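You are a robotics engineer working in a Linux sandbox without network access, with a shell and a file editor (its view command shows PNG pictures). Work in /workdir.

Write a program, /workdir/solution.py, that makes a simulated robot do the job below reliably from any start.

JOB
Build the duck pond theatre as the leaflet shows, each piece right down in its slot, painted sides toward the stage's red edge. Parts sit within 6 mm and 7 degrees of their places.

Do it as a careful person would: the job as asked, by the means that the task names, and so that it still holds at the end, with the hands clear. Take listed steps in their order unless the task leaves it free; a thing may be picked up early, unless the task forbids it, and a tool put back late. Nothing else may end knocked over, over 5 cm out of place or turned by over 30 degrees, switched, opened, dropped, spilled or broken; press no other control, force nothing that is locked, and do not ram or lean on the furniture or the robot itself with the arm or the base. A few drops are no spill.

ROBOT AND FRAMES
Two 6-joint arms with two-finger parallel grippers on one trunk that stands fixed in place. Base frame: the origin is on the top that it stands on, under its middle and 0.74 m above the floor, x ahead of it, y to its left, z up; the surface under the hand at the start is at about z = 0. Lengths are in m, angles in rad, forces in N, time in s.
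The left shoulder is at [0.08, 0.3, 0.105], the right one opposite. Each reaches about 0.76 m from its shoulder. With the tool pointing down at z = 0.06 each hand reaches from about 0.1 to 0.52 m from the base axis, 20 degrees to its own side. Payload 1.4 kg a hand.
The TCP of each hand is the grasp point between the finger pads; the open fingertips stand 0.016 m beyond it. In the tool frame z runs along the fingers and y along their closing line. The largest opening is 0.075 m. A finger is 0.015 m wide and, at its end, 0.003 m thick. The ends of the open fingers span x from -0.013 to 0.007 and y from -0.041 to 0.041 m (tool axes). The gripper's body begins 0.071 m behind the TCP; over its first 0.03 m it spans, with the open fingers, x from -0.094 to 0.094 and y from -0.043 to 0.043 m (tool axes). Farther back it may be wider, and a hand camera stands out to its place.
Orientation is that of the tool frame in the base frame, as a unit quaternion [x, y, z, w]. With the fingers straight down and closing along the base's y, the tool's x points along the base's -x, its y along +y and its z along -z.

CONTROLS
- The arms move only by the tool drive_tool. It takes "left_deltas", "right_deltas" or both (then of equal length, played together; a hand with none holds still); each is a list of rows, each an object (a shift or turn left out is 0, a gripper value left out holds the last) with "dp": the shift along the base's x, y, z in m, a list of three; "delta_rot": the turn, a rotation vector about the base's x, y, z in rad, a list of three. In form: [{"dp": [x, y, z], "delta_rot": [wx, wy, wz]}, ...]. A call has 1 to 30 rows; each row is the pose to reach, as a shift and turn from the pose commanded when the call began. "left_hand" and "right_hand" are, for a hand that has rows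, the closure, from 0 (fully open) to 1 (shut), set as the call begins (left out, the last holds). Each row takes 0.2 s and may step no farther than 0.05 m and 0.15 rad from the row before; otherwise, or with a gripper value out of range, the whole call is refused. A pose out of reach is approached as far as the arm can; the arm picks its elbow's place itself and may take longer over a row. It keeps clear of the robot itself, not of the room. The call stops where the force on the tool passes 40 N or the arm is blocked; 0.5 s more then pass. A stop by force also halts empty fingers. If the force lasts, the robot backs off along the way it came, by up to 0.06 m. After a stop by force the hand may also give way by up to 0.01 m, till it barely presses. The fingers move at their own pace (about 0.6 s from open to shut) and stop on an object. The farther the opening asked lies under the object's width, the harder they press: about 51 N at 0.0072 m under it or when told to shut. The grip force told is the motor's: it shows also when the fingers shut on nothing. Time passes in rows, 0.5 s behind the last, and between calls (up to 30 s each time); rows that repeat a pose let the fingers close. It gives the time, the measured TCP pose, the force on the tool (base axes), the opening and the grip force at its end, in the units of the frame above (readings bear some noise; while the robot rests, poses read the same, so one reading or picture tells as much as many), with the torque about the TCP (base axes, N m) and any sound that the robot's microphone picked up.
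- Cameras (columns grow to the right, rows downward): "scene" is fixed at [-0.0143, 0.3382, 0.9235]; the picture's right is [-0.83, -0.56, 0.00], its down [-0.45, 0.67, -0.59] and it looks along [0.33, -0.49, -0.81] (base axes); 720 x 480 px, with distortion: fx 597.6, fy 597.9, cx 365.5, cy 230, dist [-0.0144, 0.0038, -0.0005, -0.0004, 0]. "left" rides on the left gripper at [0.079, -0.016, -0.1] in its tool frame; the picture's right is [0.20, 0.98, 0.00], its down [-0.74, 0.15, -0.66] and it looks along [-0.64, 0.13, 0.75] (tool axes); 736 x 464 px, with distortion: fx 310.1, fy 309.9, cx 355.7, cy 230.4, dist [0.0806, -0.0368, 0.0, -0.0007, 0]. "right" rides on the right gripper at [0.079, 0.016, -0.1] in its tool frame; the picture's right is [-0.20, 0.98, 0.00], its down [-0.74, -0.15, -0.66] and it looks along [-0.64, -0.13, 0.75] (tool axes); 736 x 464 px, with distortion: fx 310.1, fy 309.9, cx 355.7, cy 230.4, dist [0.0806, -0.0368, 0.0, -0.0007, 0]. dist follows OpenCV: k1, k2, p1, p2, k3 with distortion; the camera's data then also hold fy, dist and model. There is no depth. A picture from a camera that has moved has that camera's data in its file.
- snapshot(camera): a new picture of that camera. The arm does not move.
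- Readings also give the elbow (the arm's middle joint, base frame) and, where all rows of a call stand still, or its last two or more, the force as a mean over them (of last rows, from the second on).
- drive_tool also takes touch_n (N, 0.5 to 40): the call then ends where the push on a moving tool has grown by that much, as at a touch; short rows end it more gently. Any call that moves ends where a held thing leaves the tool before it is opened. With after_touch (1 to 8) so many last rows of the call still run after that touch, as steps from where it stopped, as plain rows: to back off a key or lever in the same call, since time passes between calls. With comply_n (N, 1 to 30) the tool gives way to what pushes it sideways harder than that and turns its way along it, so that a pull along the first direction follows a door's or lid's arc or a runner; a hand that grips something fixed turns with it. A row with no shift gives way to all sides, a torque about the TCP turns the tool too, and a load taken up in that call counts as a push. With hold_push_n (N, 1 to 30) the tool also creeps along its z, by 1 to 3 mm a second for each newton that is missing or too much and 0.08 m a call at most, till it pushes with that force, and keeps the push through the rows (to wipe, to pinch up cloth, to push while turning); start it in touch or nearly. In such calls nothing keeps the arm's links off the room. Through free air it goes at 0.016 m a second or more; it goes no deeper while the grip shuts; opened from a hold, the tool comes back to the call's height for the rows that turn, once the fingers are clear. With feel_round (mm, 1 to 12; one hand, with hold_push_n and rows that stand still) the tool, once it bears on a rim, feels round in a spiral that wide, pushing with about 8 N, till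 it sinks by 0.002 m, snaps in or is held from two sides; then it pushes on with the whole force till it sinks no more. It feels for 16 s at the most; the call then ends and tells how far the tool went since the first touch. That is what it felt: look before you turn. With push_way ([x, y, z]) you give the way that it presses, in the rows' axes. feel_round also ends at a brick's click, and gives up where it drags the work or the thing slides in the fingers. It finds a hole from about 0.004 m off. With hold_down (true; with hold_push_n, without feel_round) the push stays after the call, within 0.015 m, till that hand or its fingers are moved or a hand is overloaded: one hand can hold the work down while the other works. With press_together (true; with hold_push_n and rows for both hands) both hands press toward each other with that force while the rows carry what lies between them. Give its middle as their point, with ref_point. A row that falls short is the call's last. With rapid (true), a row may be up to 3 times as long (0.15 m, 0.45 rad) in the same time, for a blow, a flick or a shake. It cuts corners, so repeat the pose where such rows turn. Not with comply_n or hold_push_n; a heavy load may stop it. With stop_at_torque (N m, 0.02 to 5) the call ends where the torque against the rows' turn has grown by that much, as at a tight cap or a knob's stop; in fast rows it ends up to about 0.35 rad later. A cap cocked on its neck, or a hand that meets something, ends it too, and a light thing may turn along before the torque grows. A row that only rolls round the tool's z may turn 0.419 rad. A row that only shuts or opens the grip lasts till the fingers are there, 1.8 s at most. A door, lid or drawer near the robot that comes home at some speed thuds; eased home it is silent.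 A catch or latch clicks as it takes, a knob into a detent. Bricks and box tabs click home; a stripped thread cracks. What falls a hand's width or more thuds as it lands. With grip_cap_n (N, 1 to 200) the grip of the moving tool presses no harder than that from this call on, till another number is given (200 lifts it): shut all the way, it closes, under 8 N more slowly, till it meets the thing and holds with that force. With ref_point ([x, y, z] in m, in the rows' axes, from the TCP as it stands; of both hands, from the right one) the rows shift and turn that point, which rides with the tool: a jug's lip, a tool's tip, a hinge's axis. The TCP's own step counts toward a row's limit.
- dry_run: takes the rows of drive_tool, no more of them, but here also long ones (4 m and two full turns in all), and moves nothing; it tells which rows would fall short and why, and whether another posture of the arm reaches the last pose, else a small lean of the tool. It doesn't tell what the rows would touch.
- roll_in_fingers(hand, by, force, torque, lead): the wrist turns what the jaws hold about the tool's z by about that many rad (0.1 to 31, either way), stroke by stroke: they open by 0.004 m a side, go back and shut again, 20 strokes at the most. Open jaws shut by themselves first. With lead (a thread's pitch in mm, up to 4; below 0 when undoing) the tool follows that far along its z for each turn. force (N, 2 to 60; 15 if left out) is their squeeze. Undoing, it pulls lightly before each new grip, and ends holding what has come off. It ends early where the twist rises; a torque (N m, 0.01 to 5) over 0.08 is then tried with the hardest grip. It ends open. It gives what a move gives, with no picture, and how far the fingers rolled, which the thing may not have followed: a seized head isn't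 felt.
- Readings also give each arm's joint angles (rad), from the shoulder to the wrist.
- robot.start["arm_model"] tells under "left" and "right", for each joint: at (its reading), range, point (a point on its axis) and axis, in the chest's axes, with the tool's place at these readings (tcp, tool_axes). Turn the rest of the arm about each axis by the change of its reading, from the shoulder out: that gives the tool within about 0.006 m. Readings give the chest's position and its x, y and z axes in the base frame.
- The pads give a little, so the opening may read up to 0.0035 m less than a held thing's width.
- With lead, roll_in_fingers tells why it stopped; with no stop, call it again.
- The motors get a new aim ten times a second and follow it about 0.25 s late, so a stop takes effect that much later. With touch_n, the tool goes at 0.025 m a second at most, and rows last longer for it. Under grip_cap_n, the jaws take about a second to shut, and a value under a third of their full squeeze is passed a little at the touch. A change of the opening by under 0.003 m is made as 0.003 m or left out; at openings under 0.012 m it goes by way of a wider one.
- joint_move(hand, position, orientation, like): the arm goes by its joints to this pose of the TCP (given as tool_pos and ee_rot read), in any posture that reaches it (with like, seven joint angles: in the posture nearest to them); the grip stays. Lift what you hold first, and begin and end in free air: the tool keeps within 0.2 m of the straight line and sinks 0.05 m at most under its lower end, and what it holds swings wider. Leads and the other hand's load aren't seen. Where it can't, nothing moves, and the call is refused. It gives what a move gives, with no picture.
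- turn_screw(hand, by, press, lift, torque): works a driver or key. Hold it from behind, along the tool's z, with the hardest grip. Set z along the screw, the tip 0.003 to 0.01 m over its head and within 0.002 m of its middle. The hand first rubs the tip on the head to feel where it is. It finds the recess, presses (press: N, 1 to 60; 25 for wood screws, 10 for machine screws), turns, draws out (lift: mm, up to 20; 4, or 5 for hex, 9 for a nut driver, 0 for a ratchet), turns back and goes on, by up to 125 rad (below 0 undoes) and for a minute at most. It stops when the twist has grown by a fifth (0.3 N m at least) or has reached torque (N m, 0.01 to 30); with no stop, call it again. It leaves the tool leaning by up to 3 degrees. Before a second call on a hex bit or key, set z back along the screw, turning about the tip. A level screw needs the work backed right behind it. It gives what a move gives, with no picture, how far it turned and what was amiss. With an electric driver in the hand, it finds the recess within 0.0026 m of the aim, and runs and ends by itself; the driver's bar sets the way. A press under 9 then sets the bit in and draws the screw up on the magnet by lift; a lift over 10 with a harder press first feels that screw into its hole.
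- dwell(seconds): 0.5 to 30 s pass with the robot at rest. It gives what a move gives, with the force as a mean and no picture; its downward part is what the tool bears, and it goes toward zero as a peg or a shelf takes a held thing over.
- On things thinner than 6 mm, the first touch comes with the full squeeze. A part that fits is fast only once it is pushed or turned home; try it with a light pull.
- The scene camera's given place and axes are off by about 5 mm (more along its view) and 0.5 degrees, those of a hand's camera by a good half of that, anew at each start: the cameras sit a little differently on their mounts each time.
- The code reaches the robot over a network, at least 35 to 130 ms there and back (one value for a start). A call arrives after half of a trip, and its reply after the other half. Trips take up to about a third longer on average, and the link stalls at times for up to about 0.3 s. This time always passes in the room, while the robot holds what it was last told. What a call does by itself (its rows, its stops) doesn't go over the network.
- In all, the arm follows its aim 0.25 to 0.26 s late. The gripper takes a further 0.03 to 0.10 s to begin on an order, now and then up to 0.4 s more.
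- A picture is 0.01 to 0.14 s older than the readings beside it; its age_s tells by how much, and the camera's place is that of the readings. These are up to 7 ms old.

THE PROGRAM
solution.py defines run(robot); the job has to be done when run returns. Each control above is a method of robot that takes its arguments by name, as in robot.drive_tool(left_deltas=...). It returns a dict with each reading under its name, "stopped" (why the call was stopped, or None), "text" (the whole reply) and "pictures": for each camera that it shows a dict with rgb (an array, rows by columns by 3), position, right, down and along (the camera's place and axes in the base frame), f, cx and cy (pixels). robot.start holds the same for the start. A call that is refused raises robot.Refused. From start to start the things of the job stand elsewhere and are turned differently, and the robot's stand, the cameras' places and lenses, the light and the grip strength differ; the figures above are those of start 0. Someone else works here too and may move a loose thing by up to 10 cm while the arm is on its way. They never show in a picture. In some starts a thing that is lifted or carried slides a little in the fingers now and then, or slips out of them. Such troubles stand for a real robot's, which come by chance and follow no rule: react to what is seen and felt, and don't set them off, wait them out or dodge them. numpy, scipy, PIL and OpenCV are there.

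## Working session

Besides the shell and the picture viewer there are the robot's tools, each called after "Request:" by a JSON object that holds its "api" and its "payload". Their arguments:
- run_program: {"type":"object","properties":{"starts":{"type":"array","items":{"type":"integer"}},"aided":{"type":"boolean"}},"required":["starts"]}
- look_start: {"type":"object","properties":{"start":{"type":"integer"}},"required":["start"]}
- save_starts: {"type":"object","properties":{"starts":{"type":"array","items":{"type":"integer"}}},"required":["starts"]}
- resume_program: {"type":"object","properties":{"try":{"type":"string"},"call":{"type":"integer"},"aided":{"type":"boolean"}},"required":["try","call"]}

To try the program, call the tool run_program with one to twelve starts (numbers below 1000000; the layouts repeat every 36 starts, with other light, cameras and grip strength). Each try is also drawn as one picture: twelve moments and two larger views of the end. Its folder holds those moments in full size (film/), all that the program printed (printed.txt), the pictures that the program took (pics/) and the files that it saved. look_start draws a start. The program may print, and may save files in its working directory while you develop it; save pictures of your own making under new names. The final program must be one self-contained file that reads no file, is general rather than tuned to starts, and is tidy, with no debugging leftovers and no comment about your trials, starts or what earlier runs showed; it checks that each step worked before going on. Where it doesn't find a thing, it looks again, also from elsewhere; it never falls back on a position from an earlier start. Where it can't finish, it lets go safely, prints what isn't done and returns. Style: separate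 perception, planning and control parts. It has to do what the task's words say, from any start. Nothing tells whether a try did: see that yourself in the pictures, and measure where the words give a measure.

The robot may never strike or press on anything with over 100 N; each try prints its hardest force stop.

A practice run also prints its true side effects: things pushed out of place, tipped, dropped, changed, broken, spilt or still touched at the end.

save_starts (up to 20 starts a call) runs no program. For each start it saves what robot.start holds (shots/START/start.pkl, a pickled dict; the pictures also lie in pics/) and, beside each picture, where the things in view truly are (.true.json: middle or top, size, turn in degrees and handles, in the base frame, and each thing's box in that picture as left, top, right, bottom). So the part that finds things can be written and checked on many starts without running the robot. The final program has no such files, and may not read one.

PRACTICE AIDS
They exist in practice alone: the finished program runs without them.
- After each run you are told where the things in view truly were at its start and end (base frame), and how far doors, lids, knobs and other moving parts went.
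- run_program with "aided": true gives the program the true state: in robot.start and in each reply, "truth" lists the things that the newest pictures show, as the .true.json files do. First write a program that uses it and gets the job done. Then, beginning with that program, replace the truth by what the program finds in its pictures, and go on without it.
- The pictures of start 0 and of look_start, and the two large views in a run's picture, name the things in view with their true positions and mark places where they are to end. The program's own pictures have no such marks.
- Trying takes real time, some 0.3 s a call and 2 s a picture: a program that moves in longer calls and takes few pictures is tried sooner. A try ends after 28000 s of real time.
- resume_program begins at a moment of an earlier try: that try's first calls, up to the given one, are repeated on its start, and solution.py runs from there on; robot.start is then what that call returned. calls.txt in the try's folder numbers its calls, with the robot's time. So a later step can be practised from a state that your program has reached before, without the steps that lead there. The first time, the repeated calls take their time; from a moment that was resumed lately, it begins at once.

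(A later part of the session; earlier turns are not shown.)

```bash
cd /workdir; wc -l src/*.py; cat src/p9_job.py
```

```text
    21 src/p0_head.py
   264 src/p1_geometry.py
   177 src/p2_kit.py
   130 src/p3_robot.py
   281 src/p4_edges.py
   154 src/p4b_finder.py
   153 src/p5_belief.py
   350 src/p6_eyes.py
   458 src/p7_plan.py
   164 src/p8_control.py
   496 src/p9_job.py
  2648 total
# ======================================================================================
# The job
# ======================================================================================


class Builder:
    PARKED = np.array([-0.75, -0.35, 1.45, 1.1, 1.57, 0.0])
    MOST_STEPS = 10
    ROUGHLY = np.diag([1, 1, 0.5, 0.05, 0.05, 0.05])
    FEELERS = np.array([(0, 0), (0, 0), (1, 0), (-1, 0), (0, 1.3), (0, -1.3)]) * MM

    def __init__(self, robot):
        self.robot, self.world = robot, World()
        self.belief, self.eyes = self.world.belief, Eyes(robot, self.world)
        self.arms = {hand: Arm(robot, hand, self.belief) for hand in HANDS}
        self.rng = np.random.default_rng(1)

    # Moving about

    def space(self, hand, **options):
        held = self.world.held_by(hand)
        return Space(self.world, hand, self.arms[hand].gap, held, held and self.belief[held.name], **options)

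    def go(self, hand, q):
        if q is None or np.isnan(q).any():
            raise Trouble("the %s arm does not reach" % hand)
        arm, space = self.arms[hand], self.space(hand)
        path = Router(space, self.belief.joints(hand), q, self.rng).route()
        if path is None:
            raise Trouble("no free path for the %s arm" % hand)
        arm.travel(space, path)
        if arm.adrift and space.clearance(q[None])[0] > 0.02:
            arm.anchor()

    def park(self, hand):
        if np.abs(self.belief.joints(hand) - self.PARKED).max() > 0.15:
            self.go(hand, self.PARKED)

    def withdraw(self, hand, space):
        """Draws open fingers off what is between them."""
        arm, space.LEAST_MARGIN = self.arms[hand], 0.01
        out = space.way_out(arm.tool)[0]
        arm.glide(shifted(arm.tool, -0.035 * arm.tool[:3, 2] if out is None else out))

    # Looking

    def look(self, camera, *pieces):
        """Looks again where the stage is not as it should be, for the arm may still have been swinging.
        A hand sees what it holds edge on, so the other one is asked when that seems to have slid."""
        board, stage = self.world.board, self.world.stage
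        for _ in range(3):
            view = self.eyes.view(camera)
            sight = self.eyes.examine(view, *pieces)
            if view.jolted and self.world.holder(view.jolted) == camera:
                self.belief.loosen(view.jolted.name, self.world.jolt(view.jolted))
                self.look(other(camera), *pieces)
            if sight.get(stage, sight.get(board, True)):
                return sight
            SAY("fixture missed", sight.get(board), sight.get(stage))
            self.belief.note(self.robot.dwell(seconds=0.5))
        if stage in sight:
            stage.lost = True
            raise Trouble("the stage is not where it was")
        return sight

    def watch(self, hand, points, facing, pieces=(), space=None, **options):
        """Moves a hand to where it sees the points, and looks."""
        self.go(hand, choose_view(self.world, space or self.space(hand), hand, points, facing, self.rng, **options))
        return self.look(hand, *pieces)

    def survey(self, hand, pieces, distance=0.24):
        """Looks at the theatre from one side to see how these pieces stand in it. Tells of each whether it was there."""
        self.park(other(hand))
        points = np.vstack([piece.outline(40 // len(pieces) + 3) for piece in pieces])
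        self.watch(hand, points, (-0.9, -CHAINS[hand].side, 1), distance=distance, room=0.03)
        view, sight = self.eyes.last_view, {}
        for piece in pieces:
            self.belief.renew(piece.name, World.IN_SLOT if piece.part.hangs else World.TIPPED)
        for piece in pieces:
            sight[piece] = self.eyes.examine(view, piece, *self.world.bearers(piece), *self.world.riders(piece)).get(piece)
        SAY("survey", *["%s:%s/%.0f" % (p.name[:8], sight[p], 1000 * turn_vector(self.belief[p.name])[1]) for p in pieces])
        return sight

    def verify(self, piece):
        """Surveys a built-in piece closely from both sides; it is lost if it should show and does not."""
        sights = [self.survey(hand, [piece], 0.18)[piece] for hand in HANDS]
        piece.lost = False in sights and True not in sights

    def review(self, hand, pieces):
        for piece, seen in self.survey(hand, pieces).items():
            if seen is False:
                self.verify(piece)

    def locate(self, thing, views=()):
        """Finds a thing wherever it is: from above, then where it seems to be or last was, then all over the table,
        till it is plain in two pictures of the hands' cameras and the last one has changed nothing."""
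        patch = np.array(list(itertools.product((-0.07, 0, 0.07), (-0.1, 0, 0.1), [0.01])))
        spots = itertools.cycle([thing.middle * (1, 1, 0), *itertools.product((0.14, -0.04, -0.2), (-0.25, 0, 0.25), [0])])
        views, size = collections.deque(views, 7), np.linalg.norm(thing.shape.high - thing.shape.low)
        if thing.lost and not views:
            for hand in HANDS:
                self.park(hand)
            views.append(self.eyes.view("scene"))
            self.eyes.examine(views[0])
        for side in np.resize((0.7, -0.7, 0), 14):
            before, plain = thing.outline(40), self.eyes.find(views, thing) if views else []
            SAY("locate", thing.name, len(views), len(plain), thing.middle * 1000, turn_vector(thing.pose) * 57.3)
            if sum(view.camera in HANDS for view in plain) >= 2 and np.abs(thing.outline(40) - before).max() < 0.004:
                return
            points = patch + next(spots) if thing.lost else thing.outline(40)
            hands = [hand for hand in HANDS if not self.world.held_by(hand)]
            hand = min(hands, key=lambda hand: abs(self.belief.stand(hand)[1, 3] + CHAINS[hand].foot[1] - points[:, 1].mean() - 0.2 * side))
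            self.park(other(hand))
            self.watch(hand, points, (-0.7, side, 1), distance=0.26 if thing.lost else np.clip(size, 0.17, 0.26), room=0.03)
            views.append(self.eyes.last_view)
        thing.lost = True
        raise Trouble("the %s is not to be found" % thing.name)

    def prepare(self):
        """Finds the board and the leaflet, learns the errors of the arms and cameras, and finds what lies loose."""
        found = self.eyes.find_board("scene")
        for hand, arm in self.arms.items():
            arm.anchor()
            self.eyes.calibrate_mount(hand)
            arm.glide(shifted(arm.tool, 0.03 * UP), 0.02)
            self.park(hand)
        if not (found or any(self.eyes.find_board(camera) for camera in ("scene", *HANDS))):
            raise Trouble("the kit is not in sight")
        staged, views = self.look("scene").get(self.world.stage), [self.eyes.last_view]
        self.eyes.find(views, self.world.leaflet)
        if not staged:
            self.locate(self.world.stage)
        for hand, arm in self.arms.items():
            side = -CHAINS[hand].side
            for (x, y), (u, v), distance in (((0.03, 0.12), (-0.3, 0.2), 0.33), ((0, 0), (0, 1), 0.25), ((0.03, 0.2), (-0.8, -0.3), 0.25)):
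                spots = np.array(list(itertools.product((-0.08, 0, 0.08), (-0.1, 0, 0.1), [0.03]))) + (x, side * y, 0)
                self.watch(hand, spots, (u, side * v, 1), distance=distance, room=0.039)
                views.append(self.eyes.last_view)
                if arm.gap > 0.05:
                    arm.grip(0.014, 5)
                    self.eyes.calibrate_mount(hand)
            self.park(hand)
        self.eyes.find(views, self.world.leaflet)
        SAY("leaflet", self.world.leaflet.lost, self.world.leaflet.pose[:3, 3] * 1000)
        for piece in filter(self.world.is_loose, self.world.pieces.values()):
            self.locate(piece, views)

    def feel(self, piece):
        """Makes sure by the gap between the fingers that the piece is still there."""
        hand = self.world.holder(piece)
        if self.arms[hand].gap < 0.0015:
            self.world.suppose(piece, pose(piece.middle * (1, 1, 0), piece.rests[0]), 0.05)
            piece.lost = True
            raise Trouble("the %s has slipped out of the %s hand" % (piece.name, hand))

    def watch_held(self, piece, facing, heading):
        """Looks at a held piece with the other hand's camera, and at its seat if it is heading there by these joint angles."""
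        hand = other(self.world.holder(piece))
        space, points = self.space(hand), self.world.landmarks(piece) if heading else piece.outline(40)
        for q in heading:
            space.beside(q)
        distance = max(0.15, 0.75 * np.ptp(points, axis=0).max())
        return self.watch(hand, points, piece.pose[:3, :3] @ facing, (piece, *self.world.bearers(piece)), space, distance=distance).get(piece)

    def check_grip(self, piece, heading=()):
        """Finds how the piece sits in its hand now."""
        for slide, facing in ((0.006, (-1, 0, 0.5)), (0.012, (-1, 0, 1.2)), (0.015, (1, 0, 1))):
            self.feel(piece)
            self.belief.let_slip(piece.name, spread(slide, 0, slide, 0, 10 * slide, 0))
            if self.watch_held(piece, facing, heading):
                self.look(self.world.holder(piece), piece, *self.world.bearers(piece))
                return
        raise Trouble("the %s is not to be seen in the hand" % piece.name)

    def look_both(self, piece):
        """Tells whether the piece is where it is thought to be, or None if neither camera can tell.
        The camera of a hand that holds it has the worse view."""
        near = (piece, *self.world.bearers(piece))
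        sights = [self.look(hand, *near).get(piece) for hand in sorted(HANDS, key=lambda hand: hand == self.world.holder(piece))]
        return next((seen for seen in sights if seen is not None), None)

    # Taking

    def reach(self, piece, grasp):
        """Brings the open fingers round the piece."""
        hand, arm = grasp.hand, self.arms[grasp.hand]
        if abs(arm.gap - grasp.open_gap) > 0.0025:
            arm.grip(grasp.open_gap)
        space, planned = self.space(hand), piece.pose
        space.LEAST_MARGIN = 0.02
        out = space.way_out(planned @ grasp.tool)[0]
        if out is None:
            raise Trouble("no way for the fingers to the %s" % piece.name)
        self.go(hand, space.solve(shifted(planned @ grasp.tool, out)))
        missing = self.look(hand, piece).get(piece) is False
        if missing or np.linalg.norm(piece.pose[:3, 3] - planned[:3, 3]) > 0.012:
            piece.lost = missing and not self.world.holder(piece)
            raise Trouble("the %s is not where it was" % piece.name)
        weights = np.diag([0.5, 1, 0.5, 0.03, 0.03, 0.03]) @ np.kron(np.eye(2), arm.tool[:3, :3].T)
        arm.settle(shifted(piece.pose @ grasp.tool, out), weights, 0.002, 2)
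        arm.glide(piece.pose @ grasp.tool)
        self.look(hand, piece)
        arm.settle(piece.pose @ grasp.tool, weights, 0.0012, 3)

    def close_on(self, piece, grasp):
        """Fingers that are to take a lying piece by its edges first go down till they touch what it lies on."""
        arm = self.arms[grasp.hand]
        self.reach(piece, grasp)
        if not grasp.by_faces:
            space = self.space(grasp.hand, without=[piece])
            touching = space.clearance(space.line(arm.tool, -0.015 * UP, MM)) < 0
            arm.glide(shifted(arm.tool, -(touching.argmax() + 1.5) * MM * UP), 0.002)
        arm.grip(0, 6 if grasp.by_faces else 9, 200 if grasp.by_faces else 20)
        SAY("shut", difference(arm.tool, piece.pose @ grasp.tool), arm.gap, grasp.width)
        if abs(arm.gap + 0.001 - grasp.width) > (0.003 if grasp.by_faces else 0.008) or arm.gap < 0.0015:
            raise Trouble("the fingers have missed the %s" % piece.name)

    def steady(self, piece):
        """Stands a piece that leans in its slot upright, between fingers that all but close."""
        grasp = choose_steadying(self.world, piece)
        if grasp is None:
            raise Trouble("no way to stand the %s upright" % piece.name)
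        arm = self.arms[grasp.hand]
        self.park(other(grasp.hand))
        self.reach(piece, grasp)
        arm.grip(grasp.width + 0.002, 6)
        arm.grip(grasp.open_gap - 0.01)
        self.belief.reset(piece.name, World.TIPPED, piece.part.seat, "stage")
        self.withdraw(grasp.hand, self.space(grasp.hand))

    def take(self, piece, grasp):
        arm = self.arms[grasp.hand]
        self.park(other(grasp.hand))
        self.close_on(piece, grasp)
        self.belief.loosen(piece.name, World.IN_SLOT)
        self.belief.hand_over(piece.name, grasp.hand)
        lifted = shifted(arm.tool, (piece.part.gate + 0.008) * UP)
        arm.glide(lifted, 0.003)
        if arm.tool[2, 3] < lifted[2, 3] - 0.003:
            arm.glide(shifted(lifted, 0.002 * UP), 0.003)
        self.belief.loosen("board", spread(0.0002, 0.0002, 0, 0, 0, 0.0005))
        if grasp.by_faces:
            self.belief.lay_flat(piece.name)
        else:
            self.belief.let_slip(piece.name, spread(0, 0.002, 0, 0.1, 0.03, 0.08))
        self.belief.let_slip(piece.name, spread(0.002, 0, 0.002, 0, 0.02, 0))
        self.feel(piece)
        self.look(grasp.hand, piece)
        SAY("grip", difference(self.belief[piece.name], inverse(grasp.tool)))

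    def pass_on(self, piece, grasp):
        giver = self.arms[other(grasp.hand)]
        self.park(grasp.hand)
        self.go(giver.hand, grasp.offer)
        self.check_grip(piece)
        self.close_on(piece, grasp)
        self.feel(piece)
        self.belief.hand_over(piece.name, grasp.hand)
        giver.grip(giver.gap + Grasp.OPENING + 0.001)
        self.belief.lay_flat(piece.name)
        self.withdraw(giver.hand, self.space(giver.hand))
        self.park(giver.hand)

    # Setting in

    def tool_for(self, piece, height, offset=0.0, seat=None):
        seat = self.world.goal(piece) if seat is None else seat
        return seat @ piece.part.way_in(height, offset) @ inverse(self.belief[piece.name])

    def bring(self, piece):
        """Carries the piece to the roomiest height from which it can sink straight to its seat.
        Tells some joint angles on the way down."""
        hand, part = self.world.holder(piece), piece.part
        space, yielding = self.space(hand, alone=True), self.space(hand, alone=True).near_seat(piece)
        space.LEAST_MARGIN = yielding.LEAST_MARGIN = 0.02
        q = space.solve(np.array([self.tool_for(piece, part.gate + rise, part.offset) for rise in np.arange(0.006, 0.06, 0.004)]))
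        room = np.where(np.minimum.accumulate(yielding.clearance(q)) > -0.002, np.minimum(space.clearance(q), 0.022), -1)
        self.park(other(hand))
        self.go(hand, q[np.argmax(room - 1e-4 * np.arange(len(q)))])
        return [angles for angles in (q[0], space.solve(self.tool_for(piece, 0))) if np.isfinite(angles).all()]

    def look_in_hand(self, piece, slip):
        """Looks with both cameras at a held piece that may have slid this far, and at what is to bear it."""
        self.feel(piece)
        self.belief.let_slip(piece.name, spread(np.array([1, 0.12, 1, 3, 10, 3]) * slip))
        for bearer in self.world.bearers(piece):
            self.belief.loosen(bearer.name, World.TIPPED / 4 if piece.part.hangs else 400 * slip * World.IN_SLOT)
        return self.look_both(piece)

    def line_up(self, piece, feeler):
        """Sets the piece's tip on the arc that leads through its gate. Tells how far the shoulder has to turn."""
        arm, part = self.arms[self.world.holder(piece)], piece.part
        tip = pose((0, 0, -part.gate))
        for trims in range(9):
            point = self.belief[piece.name] @ tip
            rate = arm.rates(point)[:, 1]
            way = rate / -rate[2]
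            entry = shifted(self.world.goal(piece) @ part.way_in(part.gate - 0.001, part.offset) @ tip, (*feeler, 0))
            aim = nudged(entry, -0.006 * way)
            miss = difference(arm.tool @ point, aim)
            weights = np.diag([1, 0.8, 0.25 if miss[2] < 0 else 0.1, max(0.02, 0.3 * part.span),
                               0.028 if part.lean[0] else 0.015, max(0.015, part.span)])
            weights[:, 2] += weights @ (way * (1, 1, 0, 1, 1, 1))
            if np.linalg.norm(weights @ miss) < 0.0006 + 0.00005 * trims or trims == 8:
                SAY("lined", miss, trims, way * MM ** 0)
                return max(miss[2] + 0.011, 0.005) / -rate[2]
            arm.trim(aim, weights, point)
            self.look(arm.hand, piece, *self.world.bearers(piece))

    def pass_gate(self, piece, heading):
        """Lines the piece up over its gate and lets it plunge through. Where it catches, lifts it and aims anew,
        also with a look from the side."""
        arm, gate, offset = self.arms[self.world.holder(piece)], piece.part.gate, piece.part.offset
        for attempt, feeler in enumerate(self.FEELERS):
            arm.settle(self.tool_for(piece, gate + 0.006, offset), self.ROUGHLY, 0.004, 1)
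            if attempt == 1:
                self.belief.let_slip(piece.name, spread(0.001, 0.0002, 0.001, 0.005, 0.01, 0.003))
                self.look(other(arm.hand), piece, *self.world.bearers(piece))
                self.watch_held(piece, (-1, CHAINS[arm.hand].side, 0.7), heading)
            if not self.look_in_hand(piece, 0.001):
                raise Trouble("the %s has moved in the fingers" % piece.name)
            arm.plunge(self.line_up(piece, feeler))
            SAY("plunged", self.world.offsets(piece).ravel(), attempt)
            if self.world.height(piece) > gate - 0.0035:
                arm.glide(self.tool_for(piece, gate - 0.007, offset), 0.003)
                SAY("pushed", self.world.offsets(piece).ravel())
            self.belief.loosen("stage", World.BRUSHED)
            if self.world.height(piece) < gate - 0.0035:
                return
        raise Trouble("the %s does not go in" % piece.name)

    def hook_on(self, piece):
        """Brings the piece's front up to its bearer, so that the hook passes behind that on the way down."""
        arm, ready = self.arms[self.world.holder(piece)], False
        for press in np.array([0.3, 0.3, 0.8, 0.5, 1.2, 0.5, 1.5, 0.5]) * MM:
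            arm.glide(self.tool_for(piece, 0.0105 if ready else 0.018, press), 0.002)
            self.look_in_hand(piece, 0.0005)
            SAY("hook", ready, self.world.standoff(piece) * 1000, self.world.height(piece) * 1000, turn_vector(self.world.bearers(piece)[0].pose)[1])
            if self.world.standoff(piece) < -0.006:
                break
            if self.world.height(piece) < 0.0135:
                return
            ready = self.world.standoff(piece) > -0.0011
        raise Trouble("the %s does not hook on" % piece.name)

    def sink_in_notch(self, piece):
        """Lets a hooked piece plunge into its notch. It is never lifted far, for its hook would draw the bearer out."""
        arm, lean = self.arms[self.world.holder(piece)], piece.part.lean[0]
        for attempt, feeler in enumerate(np.array([0, 0, 1, -1, 1.8, -1.8]) * MM):
            seat = pose(self.world.leaning(piece, lean)[:3, 3], self.world.goal(piece)[:3, :3])
            if attempt or np.linalg.norm((self.tool_for(piece, 0.0105, 0, seat) - arm.tool)[:3, 3]) > 0.004:
                arm.glide(self.tool_for(piece, 0.0105, 0, seat), 0.002)
            self.look_in_hand(piece, 0.0015)
            if self.world.standoff(piece) < -0.0045:
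                raise Trouble("the %s's hook is not behind its bearer" % piece.name)
            for _ in range(3):
                point, offsets = self.belief[piece.name], self.world.offsets(piece).mean(0)
                rate = arm.rates(point)[:, 1]
                miss = offsets[1] - (offsets[2] - NOTCH_DEPTH * MM) * rate[1] / rate[2] - feeler
                SAY("notch", offsets * 1000, miss * 1000, turn_vector(piece.pose)[1], turn_vector(self.world.bearers(piece)[0].pose)[1])
                if abs(miss) < 0.0005:
                    break
                arm.trim(shifted(arm.tool @ point, (0, -miss, 0)), np.diag([0.3, 1, 0.4, 0.02, 0.02, 0.01]), point)
                self.look(arm.hand, piece, *self.world.bearers(piece))
            arm.plunge(max(self.world.height(piece) + 0.001, 0.005) / -rate[2])
            SAY("plunged", self.world.offsets(piece).ravel(), attempt)
            if self.world.height(piece) < 0.0055:
                return

    def set_in(self, piece):
        hand, bearers = self.world.holder(piece), self.world.bearers(piece)
        arm = self.arms[hand]
        heading = self.bring(piece)
        self.check_grip(piece, heading)
        if not can_set_in(self.world, piece):
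            return
        self.pass_gate(piece, heading)
        if piece.part.hangs:
            self.hook_on(piece)
            self.sink_in_notch(piece)
            upright = shifted(self.world.leaning(piece, 0.005), self.world.offsets(piece).mean(0) * (0, 1, 0))
            arm.glide(upright @ inverse(self.belief[piece.name]), 0.002)
            self.belief.reset(bearers[0].name, World.TIPPED, bearers[0].part.seat, "stage")
        else:
            arm.glide(self.tool_for(piece, 0), 0.003)
        seen = self.look_in_hand(piece, 0.002)
        SAY("sunk", self.world.offsets(piece).ravel(), seen, turn_vector(piece.pose)[1])
        home = self.world.standoff(piece) > -0.0045 if piece.part.hangs else self.world.is_seated(piece, piece.part.gate - 0.003)
        if seen is False or not home:
            raise Trouble("the %s is not down in its seat" % piece.name)
        self.belief.hand_over(piece.name, piece.part.carrier)
        arm.grip(thickness(piece) + Grasp.RELEASE)
        self.withdraw(hand, self.space(hand).near_seat(piece))
        self.belief.loosen("stage", World.BRUSHED)
        self.belief.loosen(piece.name, spread(0.001, 0.001, 0.003, 0.02, 0.03, 0.01))
        for bearer in bearers:
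            self.belief.loosen(bearer.name, World.IN_SLOT)
        seen = self.look_both(piece)
        SAY("left", self.world.offsets(piece).ravel(), seen, turn_vector(piece.pose)[1])
        self.review(other(hand), self.world.touchy(piece))

    def put_down(self, piece):
        """Lays a piece that cannot be built in on the table."""
        hand = self.world.holder(piece)
        arm, space = self.arms[hand], self.space(hand)
        tool = choose_rest(space, self.rng)
        self.go(hand, None if tool is None else space.solve(tool))
        arm.glide(shifted(tool, -0.022 * UP), 0.003)
        self.belief.hand_over(piece.name, None)
        arm.grip(arm.gap + 0.03, 6)
        self.withdraw(hand, self.space(hand))

    # The whole

    def come_clear(self):
        """After a step has failed: lifts what is held out of its slot and draws empty hands back."""
        for arm in self.arms.values():
            arm.back_off()
        for hand, arm in sorted(self.arms.items(), key=lambda item: bool(self.world.held_by(item[0]))):
            space = self.space(hand)
            space.LEAST_MARGIN = 0
            if self.world.held_by(hand):
                room = space.clearance(space.line(arm.tool, 0.04 * UP))
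                arm.glide(shifted(arm.tool, 0.004 * np.argmax(np.minimum(room, 0.006)) * UP), 0.003)
            elif space.clearance(self.belief.joints(hand)[None])[0] < 0.006:
                arm.grip(arm.gap + 0.006)
                self.withdraw(hand, self.space(hand))

    def attempt(self, step, *arguments, tries=1):
        """Does a step, and comes clear each time that it fails. Tells whether it worked."""
        for _ in range(tries):
            try:
                step(*arguments)
                return True
            except (Trouble, self.robot.Refused) as trouble:
                print("A step failed:", trouble)
                if step != self.come_clear:
                    self.attempt(self.come_clear, tries=2)
        return False

    def advance(self, piece):
        """Does the next thing that the piece needs."""
        world = self.world
        if world.stage.lost:
            self.locate(world.stage)
        if world.holder(piece):
            self.feel(piece)
            if can_set_in(world, piece):
                return self.set_in(piece)
        elif world.is_built_in(piece):
            self.verify(piece)
        if piece.lost or world.is_loose(piece):
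            self.locate(piece)
        if world.is_done(piece):
            return None
        if world.is_built_in(piece) and world.is_seated(piece):
            leaner = world.bearers(piece)[0] if piece.part.hangs else piece
            self.steady(leaner)
            return self.review(self.rng.choice(HANDS), world.touchy(leaner))
        grasp = choose_grasp(world, piece, self.rng)
        if grasp is None:
            raise Trouble("no way to grasp the %s" % piece.name)
        SAY("grasp", piece.name, grasp.hand, grasp.tool[:3, 2], carry(grasp.tool, PINCH) * 1000, grasp.width)
        return self.pass_on(piece, grasp) if world.holder(piece) else self.take(piece, grasp)

    def inspect(self):
        for hand in HANDS:
            self.review(hand, list(filter(self.world.is_built_in, self.world.pieces.values())))

    def build(self):
        """Builds the pieces in, and mends what a last look from both sides finds amiss."""
        steps = collections.Counter()
        while unfinished := self.world.unfinished():
            piece = unfinished[0]
            steps[piece] += 1
            if steps[piece] > self.MOST_STEPS:
                return
            STEP(self, piece)
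            self.attempt(self.advance, piece)
            if not self.world.unfinished():
                self.attempt(self.inspect, tries=2)

    def finish(self):
        for piece in filter(self.world.holder, self.world.pieces.values()):
            self.put_down(piece)
        for hand in HANDS:
            self.park(hand)


def run(robot):
    builder = Builder(robot)
    if builder.attempt(builder.prepare, tries=3):
        builder.build()
    builder.attempt(builder.finish, tries=3)
    unfinished = [piece.name for piece in builder.world.unfinished()]
    print("Not done: " + ", ".join(unfinished) if unfinished else "The theatre is built.")
```

```bash
cd /workdir; cat src/p6_eyes.py
```

```text
# ======================================================================================
# Perception: the world as seen
# ======================================================================================


class Thing(Body):
    """A loose body, known to the belief by its name. Left to itself it rests with one of these leans."""

    def __init__(self, name, shape, leans, part=None):
        super().__init__(shape, np.eye(4))
        self.name, self.part, self.rests, self.lost = name, part, about(1, leans), False

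    @property
    def middle(self):
        return carry(self.pose, (self.shape.low + self.shape.high) / 2)

    def outline(self, count):
        """So many points on its edges, in the board's frame."""
        return carry(self.pose, self.shape.some(count))


class World:
    """The board, the stage, the pieces and the room, in the board's frame."""
    IN_SLOT = spread(0.0002, 0.0005, 0.0002, 0.003, 0.012, 0.008)
    TIPPED = spread(0.0002, 0.0005, 0.0004, 0.003, 0.04, 0.008)
    BRUSHED = spread(0.0006, 0.0006, 0, 0, 0, 0.004)

    def __init__(self):
        self.belief, kit = Belief(), kit_list()
        self.board, self.trunk = Body(board_shape(), np.eye(4)), Body(trunk_shape(), np.eye(4))
        self.rooms = {lost: Body(room_shape(lost), np.eye(4)) for lost in (False, True)}
        self.stage, self.leaflet = Thing("stage", stage_shape(kit), [0]), Thing("leaflet", leaflet_shape(), [LEAFLET_LEAN])
        self.pieces = {part.name: Thing(part.name, part.shape, [np.pi / 2, -np.pi / 2] + [0] * part.stands, part) for part in kit}
        self.things = [self.stage, self.leaflet, *self.pieces.values()]
        self.belief.reset("stage", 4 * self.BRUSHED, np.eye(4))
        self.belief.reset("leaflet", self.BRUSHED, pose((0.24, 0, 0), self.leaflet.rests[0]))
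        self.leaflet.lost = True
        for part in kit:
            self.belief.reset(part.name, self.IN_SLOT + (4 * self.BRUSHED if part.rests_on else 0), part.rack)

    def update(self):
        self.trunk.pose = inverse(self.belief["board"])
        for thing in self.things:
            thing.pose = self.belief.where(thing.name)

    def bodies(self):
        self.update()
        return [self.board] + [thing for thing in self.things if not thing.lost]

    def obstacles(self):
        """A lost thing counts where it was last thought to be."""
        self.update()
        return [self.rooms[self.leaflet.lost], self.trunk, self.board] + self.things

    def is_loose(self, thing):
        """Whether it is neither held nor in a slot."""
        racked = thing.part and not thing.part.stands and (np.abs(difference(thing.pose, thing.part.rack)) < [0.008] * 3 + [0.15] * 3).all()
        return not racked and self.belief.carriers[thing.name] is None

    def vagueness(self, thing, shift):
        """The covariance of a loose thing whose points are about so far off."""
        size, tilts = np.linalg.norm(thing.shape.high - thing.shape.low), thing.part is not None
        turns = spread(0, 0, 0, *(2 * shift / np.linalg.norm((thing.shape.high - thing.shape.low) * (1 - np.eye(3)), axis=1)))
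        axes = block_diag(np.eye(3), thing.pose[:3, :3])
        covariance = spread(shift, shift, 0.4 * shift * tilts, 0, 0, 2 * shift / size) + tilts * axes @ turns @ axes.T
        return swung(covariance, thing.pose[:3, 3] - thing.middle)

    def is_built_in(self, body):
        return body in self.pieces.values() and not body.lost and "stage" in self.belief.lineage(body.name)

    def touchy(self, piece):
        """The piece and those built in that tip at a touch."""
        return [each for each in self.pieces.values()
                if self.is_built_in(each) and (each is piece or each.shape.high[2] > 0.1 or each.part.rests_on)]

    def leaning(self, piece, lean):
        """The piece's seat when it, or what bears it, leans forward by this angle in the stage."""
        foot = pose((piece.part.seat[0, 3], 0, STAGE_TOP * MM))
        return self.belief.where("stage") @ foot @ pose(rotation=about(1, -lean)) @ inverse(foot) @ piece.part.seat

    def giving_way(self, body, piece, play):
        """The body as it stands once a hand at the piece's seat has brushed it aside in its slot."""
        side = np.sign(piece.part.seat[0, 3] - body.part.seat[0, 3]) if self.is_built_in(body) else 0
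        return Body(body.shape, self.leaning(body, side * play)) if side else body

    def holder(self, piece):
        return self.belief.carriers[piece.name] if self.belief.carriers[piece.name] in HANDS else None

    def is_pinched(self, piece):
        """Whether a hand holds it by its faces."""
        return self.holder(piece) and abs(self.belief[piece.name][1, 0]) > 0.7

    def held_by(self, hand):
        return next((piece for piece in self.pieces.values() if self.holder(piece) == hand), None)

    def bearers(self, piece):
        return [self.pieces[name] for name in piece.part.rests_on]

    def riders(self, piece):
        return [rider for rider in self.pieces.values() if self.belief.carriers[rider.name] == piece.name and not rider.lost]

    def goal(self, piece):
        """Where the piece belongs, given how the stage and the pieces that are to bear it stand now."""
        seat = piece.part.seat
        goal, bearers = self.belief.where("stage") @ seat, self.bearers(piece)
        places = [self.belief.where(bearer.name) @ inverse(bearer.part.seat) for bearer in bearers]
        if len(bearers) == 1:
            return pose((*(places[0] @ seat)[:2, 3], goal[2, 3]), goal[:3, :3])
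        if len(bearers) == 2:
            ends = [carry(place, (*bearer.part.seat[:2, 3], seat[2, 3])) for place, bearer in zip(places, bearers)]
            across = ends[0] - ends[1]
            return pose((*np.mean(ends, 0)[:2], goal[2, 3]), about(2, np.arctan2(-across[0], across[1])))
        return goal

    def usual_places(self, thing):
        if thing is self.leaflet:
            return [pose((0.235, y, 0), thing.rests[0]) for y in np.arange(-0.12, 0.121, 0.02)]
        return [thing.pose] + ([thing.part.rack, self.goal(thing)] if thing.part else [])

    def suppose(self, thing, frame, doubt):
        """Takes a thing to be at a pose in the board's frame; a loose one within about this distance."""
        self.belief.reset(thing.name, self.TIPPED, frame)
        if thing.part and self.is_seated(thing):
            self.belief.reset(thing.name, self.TIPPED, inverse(self.belief.frame(thing.part.carrier)) @ frame, thing.part.carrier)
        self.update()
        if self.is_loose(thing):
            self.belief.renew(thing.name, self.vagueness(thing, doubt))

    def offsets(self, piece):
        """How far the two ends of the piece's tabs are from where they belong."""
        ends = np.array([(0, 1, 0), (0, -1, 0)]) * piece.part.span
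        return carry(self.belief.where(piece.name), ends) - carry(self.goal(piece), ends)

    def standoff(self, piece):
        """How far a piece that is to hang on its bearer is behind that, at the tip of its hook."""
        return carry(inverse(self.belief.where(piece.part.rests_on[0])) @ self.belief.where(piece.name), (0, 0, -HOOK_LENGTH * MM))[0]

    def landmarks(self, piece):
        """What a camera should see while the piece goes in: the piece here and in its seat, and the two ends of that."""
        span, drop = piece.part.span, 0.03 * bool(piece.part.rests_on)
        ends = itertools.product([-0.012], np.add.outer((-span, span), (-0.005, 0.005)).ravel(), np.array([2, 4, 6, 8]) * MM - drop)
        return np.vstack([piece.outline(15), carry(self.goal(piece), np.vstack([piece.shape.some(20), *ends]))])

    def height(self, piece):
        return self.offsets(piece)[:, 2].max()

    def is_seated(self, piece, height=0.002):
        slant = np.linalg.norm(difference(self.belief.where(piece.name), self.goal(piece))[3:])
        return (np.abs(self.offsets(piece)) < (0.003, 0.003, height)).all() and slant < 0.11

    def overhang(self, piece):
        """How far leaning has taken the middle of a seated piece from its place."""
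        middle = (piece.shape.low + piece.shape.high) / 2
        return abs(carry(inverse(self.leaning(piece, 0)) @ self.belief.where(piece.name), middle)[0] - middle[0])

    def is_done(self, piece):
        return self.is_built_in(piece) and self.is_seated(piece) and self.overhang(piece) < 0.0048

    def unfinished(self):
        """The pieces that are not yet right: a held one first, then in the leaflet's order."""
        self.update()
        return sorted((piece for piece in self.pieces.values() if not self.is_done(piece)), key=lambda piece: not self.holder(piece))

    def jolt(self, thing):
        """The covariance of the jump that a thing makes when it slides in the fingers or is knocked."""
        if self.holder(thing):
            return self.belief.slip(thing.name, spread(0.005, 0, 0.005, 0, 0.07, 0))
        if self.is_loose(thing):
            return self.vagueness(thing, 0.005)
        return spread(0.0005, 0.001, 0.004, 0.04, 0.03, 0.01)

    def arm_balls(self, hand, q=None, gap=None):
        """The balls that fill an arm, as it stands or at other joint angles."""
        belief = self.belief
        return carry(belief.stand(hand), CHAINS[hand].balls(belief.joints(hand) if q is None else q, gap or belief.gaps[hand]))

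    def read_balls(self, hand, q, gap=None):
        """The same balls in the base frame, where the robot takes them to be from its readings."""
        return CHAINS[hand].balls(q - self.belief.joint_errors(hand, q, np.zeros(6)), gap or self.belief.gaps[hand])


Finding = collections.namedtuple("Finding", "merit pose plain")


class Eyes:
    """Takes pictures and corrects the belief by them."""
    CAMERA_NOISE = spread([0.0001] * 3, [0.0007] * 3)
    PIECE_NOISE = spread([0.00008] * 3, [0.0008] * 3)
    FAIR, LEAD = 0.45, 4

    def __init__(self, robot, world):
        self.robot, self.world, self.belief = robot, world, world.belief
        self.rng, self.last_view = np.random.default_rng(0), None

    def view(self, camera):
        view = View(self.robot.snapshot(camera=camera)["pictures"][camera])
        view.camera, view.jolted, self.last_view = camera, None, view
        return view

    def place(self, view):
        """Gives the view its camera's pose and marks what the arms hide."""
        view.pose, view.fingers = self.belief.where(view.camera), []
        view.cover[:] = np.inf
        for hand, chain in CHAINS.items():
            solid = np.ones(len(chain.radii), bool)
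            if view.camera != "scene":
                solid[:len(chain.hand)] = chain.hand[:, 2] < (-0.05 if hand == view.camera else -0.04)
                view.fingers += finger_bodies(self.belief.tool(hand), self.belief.gaps[hand])
            balls = self.world.arm_balls(hand)
            solid &= np.linalg.norm(balls - view.pose[:3, 3], axis=1) > chain.radii + 0.03
            view.cover_with(balls[solid], chain.radii[solid] + (0.005 if hand == view.camera else 0.008))

    def fit(self, view, targets, jolted=None, size=1):
        """Fits the targets to a view, perhaps allowing that one of them has jumped."""
        self.place(view)
        scene, things = self.world.bodies(), [target for target in targets if target is not self.world.board]
        rates, covariance = self.belief.rates([view.camera] + [thing.name for thing in things]), self.belief.covariance.copy()
        if jolted:
            block = self.belief.blocks[jolted.name]
            covariance[block, block] += size ** 2 * self.world.jolt(jolted)
        prior = rates @ covariance @ rates.T + block_diag(self.CAMERA_NOISE, *[self.PIECE_NOISE] * len(things))
        fit = Fit([view], targets, scene, [view, *things], prior)
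        fit.hunt(self.rng)
        fit.refine()
        fit.evidence, fit.supports = (covariance, rates, prior), {target: fit.support(target) for target in targets}
        fit.leads = {target: fit.lead(target) for target in targets}
        fit.merit = sum((count * share + 6) / (count + 12) for count, share in fit.supports.values())
        if jolted:
            fit.merit -= 0.05 + 4 / (fit.supports[jolted][0] + 12) if self.world.holder(jolted) else 0.2
        fit.jolted = jolted
        REPORT(fit, 0)
        return fit

    def best_fit(self, view, targets):
        """The plain fit, or one in which a target that fits poorly has jumped, if that is better by enough."""
        best = self.fit(view, targets)
        for target in sorted(targets, key=best.leads.get):
            loose = None if target is self.world.board else target
            for size in (1, 2.5):
                count, share = best.supports[target]
                if count > (60 if target is self.world.stage else 20) and share < (0.85 if loose and self.world.holder(loose) else 0.68):
                    best = max(best, self.fit(view, targets, loose, size), key=lambda fit: fit.merit)
        best.jolted and SAY("jolted", best.jolted.name)
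        return best

    def take_in(self, fit):
        self.belief.covariance, fit.views[0].jolted = fit.evidence[0], fit.jolted
        self.belief.absorb(*fit.evidence[1:], fit.root @ fit.state, fit.covariance())
        self.world.update()

    def examine(self, view, *things):
        """Corrects the belief by a picture, unless the camera itself seems out of place.
        Tells of each thing that shows clearly enough whether it was there."""
        board, stage = self.world.board, self.world.stage
        targets, sight = list(dict.fromkeys([board] + [stage] * (not stage.lost) + list(things))), {}
        while targets:
            best = self.best_fit(view, targets)
            seen = [target for target in targets if best.leads[target] > self.LEAD]
            if (board in sight or stage in sight) and not (board in seen or (stage in seen and best.jolted is not stage)):
                break
            missed = [target for target in targets if best.leads[target] < -self.LEAD * (8 if target is stage else 1)]
            if not missed:
                if seen:
                    self.take_in(best)
                sight.update(dict.fromkeys(seen, True))
                break
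            worst = min(missed, key=lambda target: best.supports[target][1])
            sight[worst] = False
            targets.remove(worst)
        self.place(view)
        self.world.update()
        return sight

    def find(self, views, thing):
        """Looks for a thing all over some pictures and at its usual places. Tells those in which it is plain."""
        def trial(frame, doubt):
            world.suppose(thing, frame, doubt)
            rates = self.belief.rates([thing.name])
            fit = Fit(views, [thing], scene + [thing], [thing], rates @ self.belief.covariance @ rates.T + self.PIECE_NOISE)
            fit.hunt(self.rng)
            count, share = fit.refine().support()
            colours = finder.score(thing.pose[None])[0] if finder else 1
            SAY("proposal", thing.name, count, share, colours, thing.middle * 1000, turn_vector(thing.pose) * 57.3)
            plain = [view for view in views if fit.lead(view=view) > self.LEAD]
            return Finding(count * (share - self.FAIR) * np.clip(colours / 0.08, 0, 1), thing.pose, plain)

        world, last, thing.lost = self.world, thing.pose, True
        scene = [body for body in world.bodies() if not (thing is world.stage and world.is_built_in(body))]
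        ground = Ground([world.board, world.stage][:1 + bool(thing.part)])
        finder = None if thing is world.leaflet else Finder(views, thing.shape, scene, ground, self.rng)
        places = world.usual_places(thing) + (finder.proposals(thing.rests, 0.06 * bool(thing.part), 4) if finder else [])
        best = max(itertools.starmap(trial, itertools.product(places, (0.003, 0.007))), key=lambda finding: finding.merit)
        for doubt in (0.002, 0.004) * 3:
            best = max(best, trial(best.pose, doubt), key=lambda finding: finding.merit)
        thing.lost = best.merit < self.LEAD
        world.suppose(thing, last if thing.lost else best.pose, 0.002)
        return [] if thing.lost else best.plain

    def calibrate_mount(self, hand):
        """Finds where the camera sits on the hand from the outline of the fingers."""
        view, name = self.view(hand), (hand, "mount")
        fingers, chain = finger_bodies(np.eye(4), self.belief.gaps[hand]), CHAINS[hand]
        prior = self.belief.doubt(name) + 4 * self.CAMERA_NOISE
        best = None
        for _ in range(3):
            view.pose = self.belief[name]
            rear = chain.hand[:, 2] < -0.04
            view.cover_with(chain.hand_balls(self.belief.gaps[hand])[rear][:-7], chain.hand[rear, 3][:-7] + 0.01)
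            fit = Fit([view], fingers, fingers, [view], prior)
            fit.hunt(self.rng)
            fit.refine()
            if best is None or fit.support()[1] > best.support()[1]:
                best = fit
            if best.support()[1] > 0.8:
                break
        REPORT(best, 0)
        if best.support()[1] > 0.55:
            self.belief.absorb(np.eye(len(self.belief.state))[self.belief.blocks[name]], prior, best.root @ best.state, best.covariance())
        return best.support()[1] > 0.55

    def find_board(self, camera):
        """Finds the board anywhere on the table, first by its colours and then by its edges."""
        view = self.view(camera)
        if camera == "scene":
            self.belief.reset("scene", spread([0.006] * 3, [0.009] * 3), view.told)
        self.belief.reset("board", np.zeros((6, 6)), np.eye(4))
        self.place(view)
        above = np.array([0, 0, 50.0])
        rays = unit(np.array(list(itertools.product(np.arange(-0.135, 0.23, 0.012), np.arange(-0.405, 0.41, 0.015), [0]))) - above)
        reach, colours = trace(above, rays, [self.world.board, self.world.stage])
        spots = above + rays * np.minimum(reach, above[2])[:, None]
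        soft = cv2.GaussianBlur(view.image, (0, 0), 2.5)
        centre, span = np.array([0.32, -0.1, 0.0]), np.array([0.16, 0.28, 0.3])
        for count in ((13, 23, 7), (7, 7, 7), (7, 7, 7)):
            guesses = centre + span * np.array(list(itertools.product(*(np.linspace(-1, 1, n) for n in count))))
            frames = pose(guesses * (1, 1, 0), about(2, guesses[:, 2]))
            centre, span = guesses[np.argmax([likeness(view, soft, carry(frame, spots), colours) for frame in frames])], 2.4 * span / count
        self.belief.reset("board", spread(0.008, 0.008, 0.002, 0, 0, 0.025), pose(centre * (1, 1, 0), about(2, centre[2])))
        return self.examine(view).get(self.world.board, False)


def likeness(view, image, points, colours):
    """How well the colours of a picture at these points go with those expected."""
    shown = view.shows(points)
    if shown.sum() < 0.2 * len(points):
        return -1.0
    cells = view.project(points[shown]).astype(int)
    seen, expected = image[cells[:, 1], cells[:, 0]], colours[shown]
    seen, expected = seen - seen.mean(0), expected - expected.mean(0)
    return (seen * expected).sum() / np.sqrt((seen ** 2).sum() * (expected ** 2).sum() + 1)
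```

```bash
cd /workdir; cat dev/rig.py dev/sol_full.py dev/build.py; grep -n "False" runs/020_start42/full.txt | head -30
```

```text
"""dev harness: logs calls, draws fits"""
import lib
from lib import *
import traceback
class Spy:
    def __init__(s,robot): s.r=robot; s.Refused=robot.Refused; s.start=robot.start; s.n=0; s.log=[]; s.last=robot.start; s.b=None; s.t=0; s.pic=None
    def __getattr__(s,name):
        def call(**kw):
            t=time.time(); r=getattr(s.r,name)(**kw); s.n+=1; s.t+=time.time()-t
            if name!='snapshot':
                s.last=r
                if r.get('stopped') or 'out of reach' in r['text']: both('!!',s.n,name,r.get('stopped'),[l for l in r['text'].split('\n') if ':' not in l[:24]])
            else:
                s.pic=r; os.makedirs('fits',exist_ok=True); cv2.imwrite('fits/%04d.png'%s.n,r['pictures'][kw['camera']]['rgb'][...,::-1],[16,1])
            s.log.append((name,kw,{k:v for k,v in r.items() if k not in('pictures','text')})); return r
        return call
S=dict(spy=None,views=[],quiet=False)
def log(*a,flush=True):
    with open('full.txt','a') as f: print(*a,file=f)
def both(*a,**k):
    log(*a); print(*a,**k)
lib.print=both
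def SAY(tag,*a):
    log('  [%d] %s'%(S['spy'].n,tag),*[np.array2string(x*1000,precision=1) if isinstance(x,np.ndarray) and x.shape==(6,) and i==0 else np.array2string(x,precision=1) if isinstance(x,np.ndarray) else x for i,x in enumerate(a)],flush=True)
def REPORT(fit,attempt):
    spy=S['spy']; v=fit.views[0]; b=spy.b; n=spy.n
    sup=[fit.support(t) for t in fit.targets]; d=(fit.root@fit.state).reshape(-1,6)*1000
    txt='%d %s %s'%(n,v.camera,' '.join('%s:%d/%.2f'%(getattr(t,'name','b')[:5],*x) for t,x in zip(fit.targets,sup)))
    if getattr(fit,'jolted',None): txt+=' J:'+fit.jolted.name[:5]
    log('    look',txt,' '.join(np.array2string(x,precision=1).replace('  ',' ') for x in d))
    os.makedirs('fits',exist_ok=True)
    if not os.path.exists('fits/%04d.jpg'%n): cv2.imwrite('fits/%04d.jpg'%n,draw(v,fit.sets,2,flip=v.camera!='scene',text=txt,hid=True)[...,::-1],[1,75])
    be=b.belief; pic=spy.pic['pictures'][v.camera]
    S['views'].append(dict(n=n,merit=getattr(fit,'merit',0),camera=v.camera,pose=v.pose.copy(),sup=sup,readings=dict(be.readings),gaps=dict(be.gaps),ways={k:x.copy() for k,x in be.ways.items()},
        commands={h:a.command for h,a in b.arms.items()},pieces={k:p.pose.copy() for k,p in b.world.pieces.items()},stage=b.world.stage.pose.copy(),carriers=dict(be.carriers),targets=[getattr(t,'name',None) for t in fit.targets],
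        tools={h:be.tool(h) for h in HANDS} if 'board' in be.blocks else None,pic={k:x for k,x in pic.items() if k!='rgb'}))
lib.SAY=SAY; lib.REPORT=REPORT
def rigged(job):
    def run(robot):
        spy=S['spy']=Spy(robot); t=time.time()
        try:
            spy.b=b=Builder(spy); job(b,spy)
        except Exception: traceback.print_exc(file=sys.stdout)
        finally:
            print('calls',spy.n,'real %.0f'%(time.time()-t),'in calls %.0f'%spy.t,'cpu %.0f'%time.process_time(),'MB',__import__('resource').getrusage(0).ru_maxrss//1024)
            pickle.dump(dict(log=spy.log,views=S['views']),open('log.pkl','wb'))
    return run
def folder(run,st='*'): return sorted(glob.glob('/workdir/runs/%03d_start%s'%(run,st)))[0]
class Pic(dict):
    def __missing__(s,k):
        if k!='rgb': raise KeyError(k)
        return cv2.imread(s.path)[...,::-1]
def load(run,st='*'):
    f=folder(run,st); d=pickle.load(open(f+'/log.pkl','rb'))
    for v in d['views']:
        if 'rgb' in v['pic']: v['pic']['rgb']=cv2.imdecode(v['pic']['rgb'],1)
        else: v['pic']=Pic(v['pic']); v['pic'].path=f+'/fits/%04d.png'%v['n']
    return d
def checkpoint(b,tag):
    os.makedirs('state',exist_ok=True)
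    pickle.dump(dict(belief=b.belief.__dict__,lost={p.name:p.lost for p in b.world.things},arms={h:(a.command,a.extra,a.adrift,a.way_back) for h,a in b.arms.items()}),open('state/%04d.pkl'%S['spy'].n,'wb'))
    log('== [%d] %s t=%.0f cpu=%.0f'%(S['spy'].n,tag,S['spy'].last['time_s'],time.process_time()),flush=True)
    pickle.dump(dict(log=S['spy'].log,views=S['views']),open('log.pkl','wb'))
def restore(b,run,st,n):
    d=pickle.load(open(folder(run,st)+'/state/%04d.pkl'%n,'rb')); b.belief.__dict__.update(d['belief'])
    for p in b.world.things: p.lost=d['lost'][p.name]
    for h,a in b.arms.items(): a.command,a.extra,a.adrift,a.way_back=d['arms'][h]
    b.world.update()
def STEP(b,p):
    S['width']=thickness(p); checkpoint(b,p.name)
    if S['spy'].n>S.get('limit',900): raise SystemError('call limit')
lib.STEP=STEP
import sys; sys.path.insert(0,'/workdir/dev')
from rig import *
def job(b,spy):
    if b.attempt(b.prepare,tries=3): b.build()
    checkpoint(b,'end'); b.attempt(b.finish,tries=3); print('UNFINISHED',[p.name for p in b.world.unfinished()])
run=rigged(job)
import glob,re,ast,sys
src="\n\n".join(open(f).read().strip()+"\n" for f in sorted(glob.glob("/workdir/src/p*.py")))
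tree=ast.parse(src); drop=set()
for node in ast.walk(tree):
    if isinstance(node,ast.Expr) and any(getattr(n,'id','') in('SAY','REPORT','STEP') for n in ast.walk(node)):
        drop|=set(range(node.lineno,node.end_lineno+1))
out="".join(l for k,l in enumerate(src.splitlines(True),1) if k not in drop)
compile(out,'solution','exec'); open(sys.argv[1] if len(sys.argv)>1 else '/workdir/solution.py','w').write(out); print(len(out.splitlines()),'lines')
77:  [28] leaflet False [242.2  -0.1   0.1]
175:  [93] hook False -0.18252462650335408 16.975771755169593 -0.05684580237614013
```

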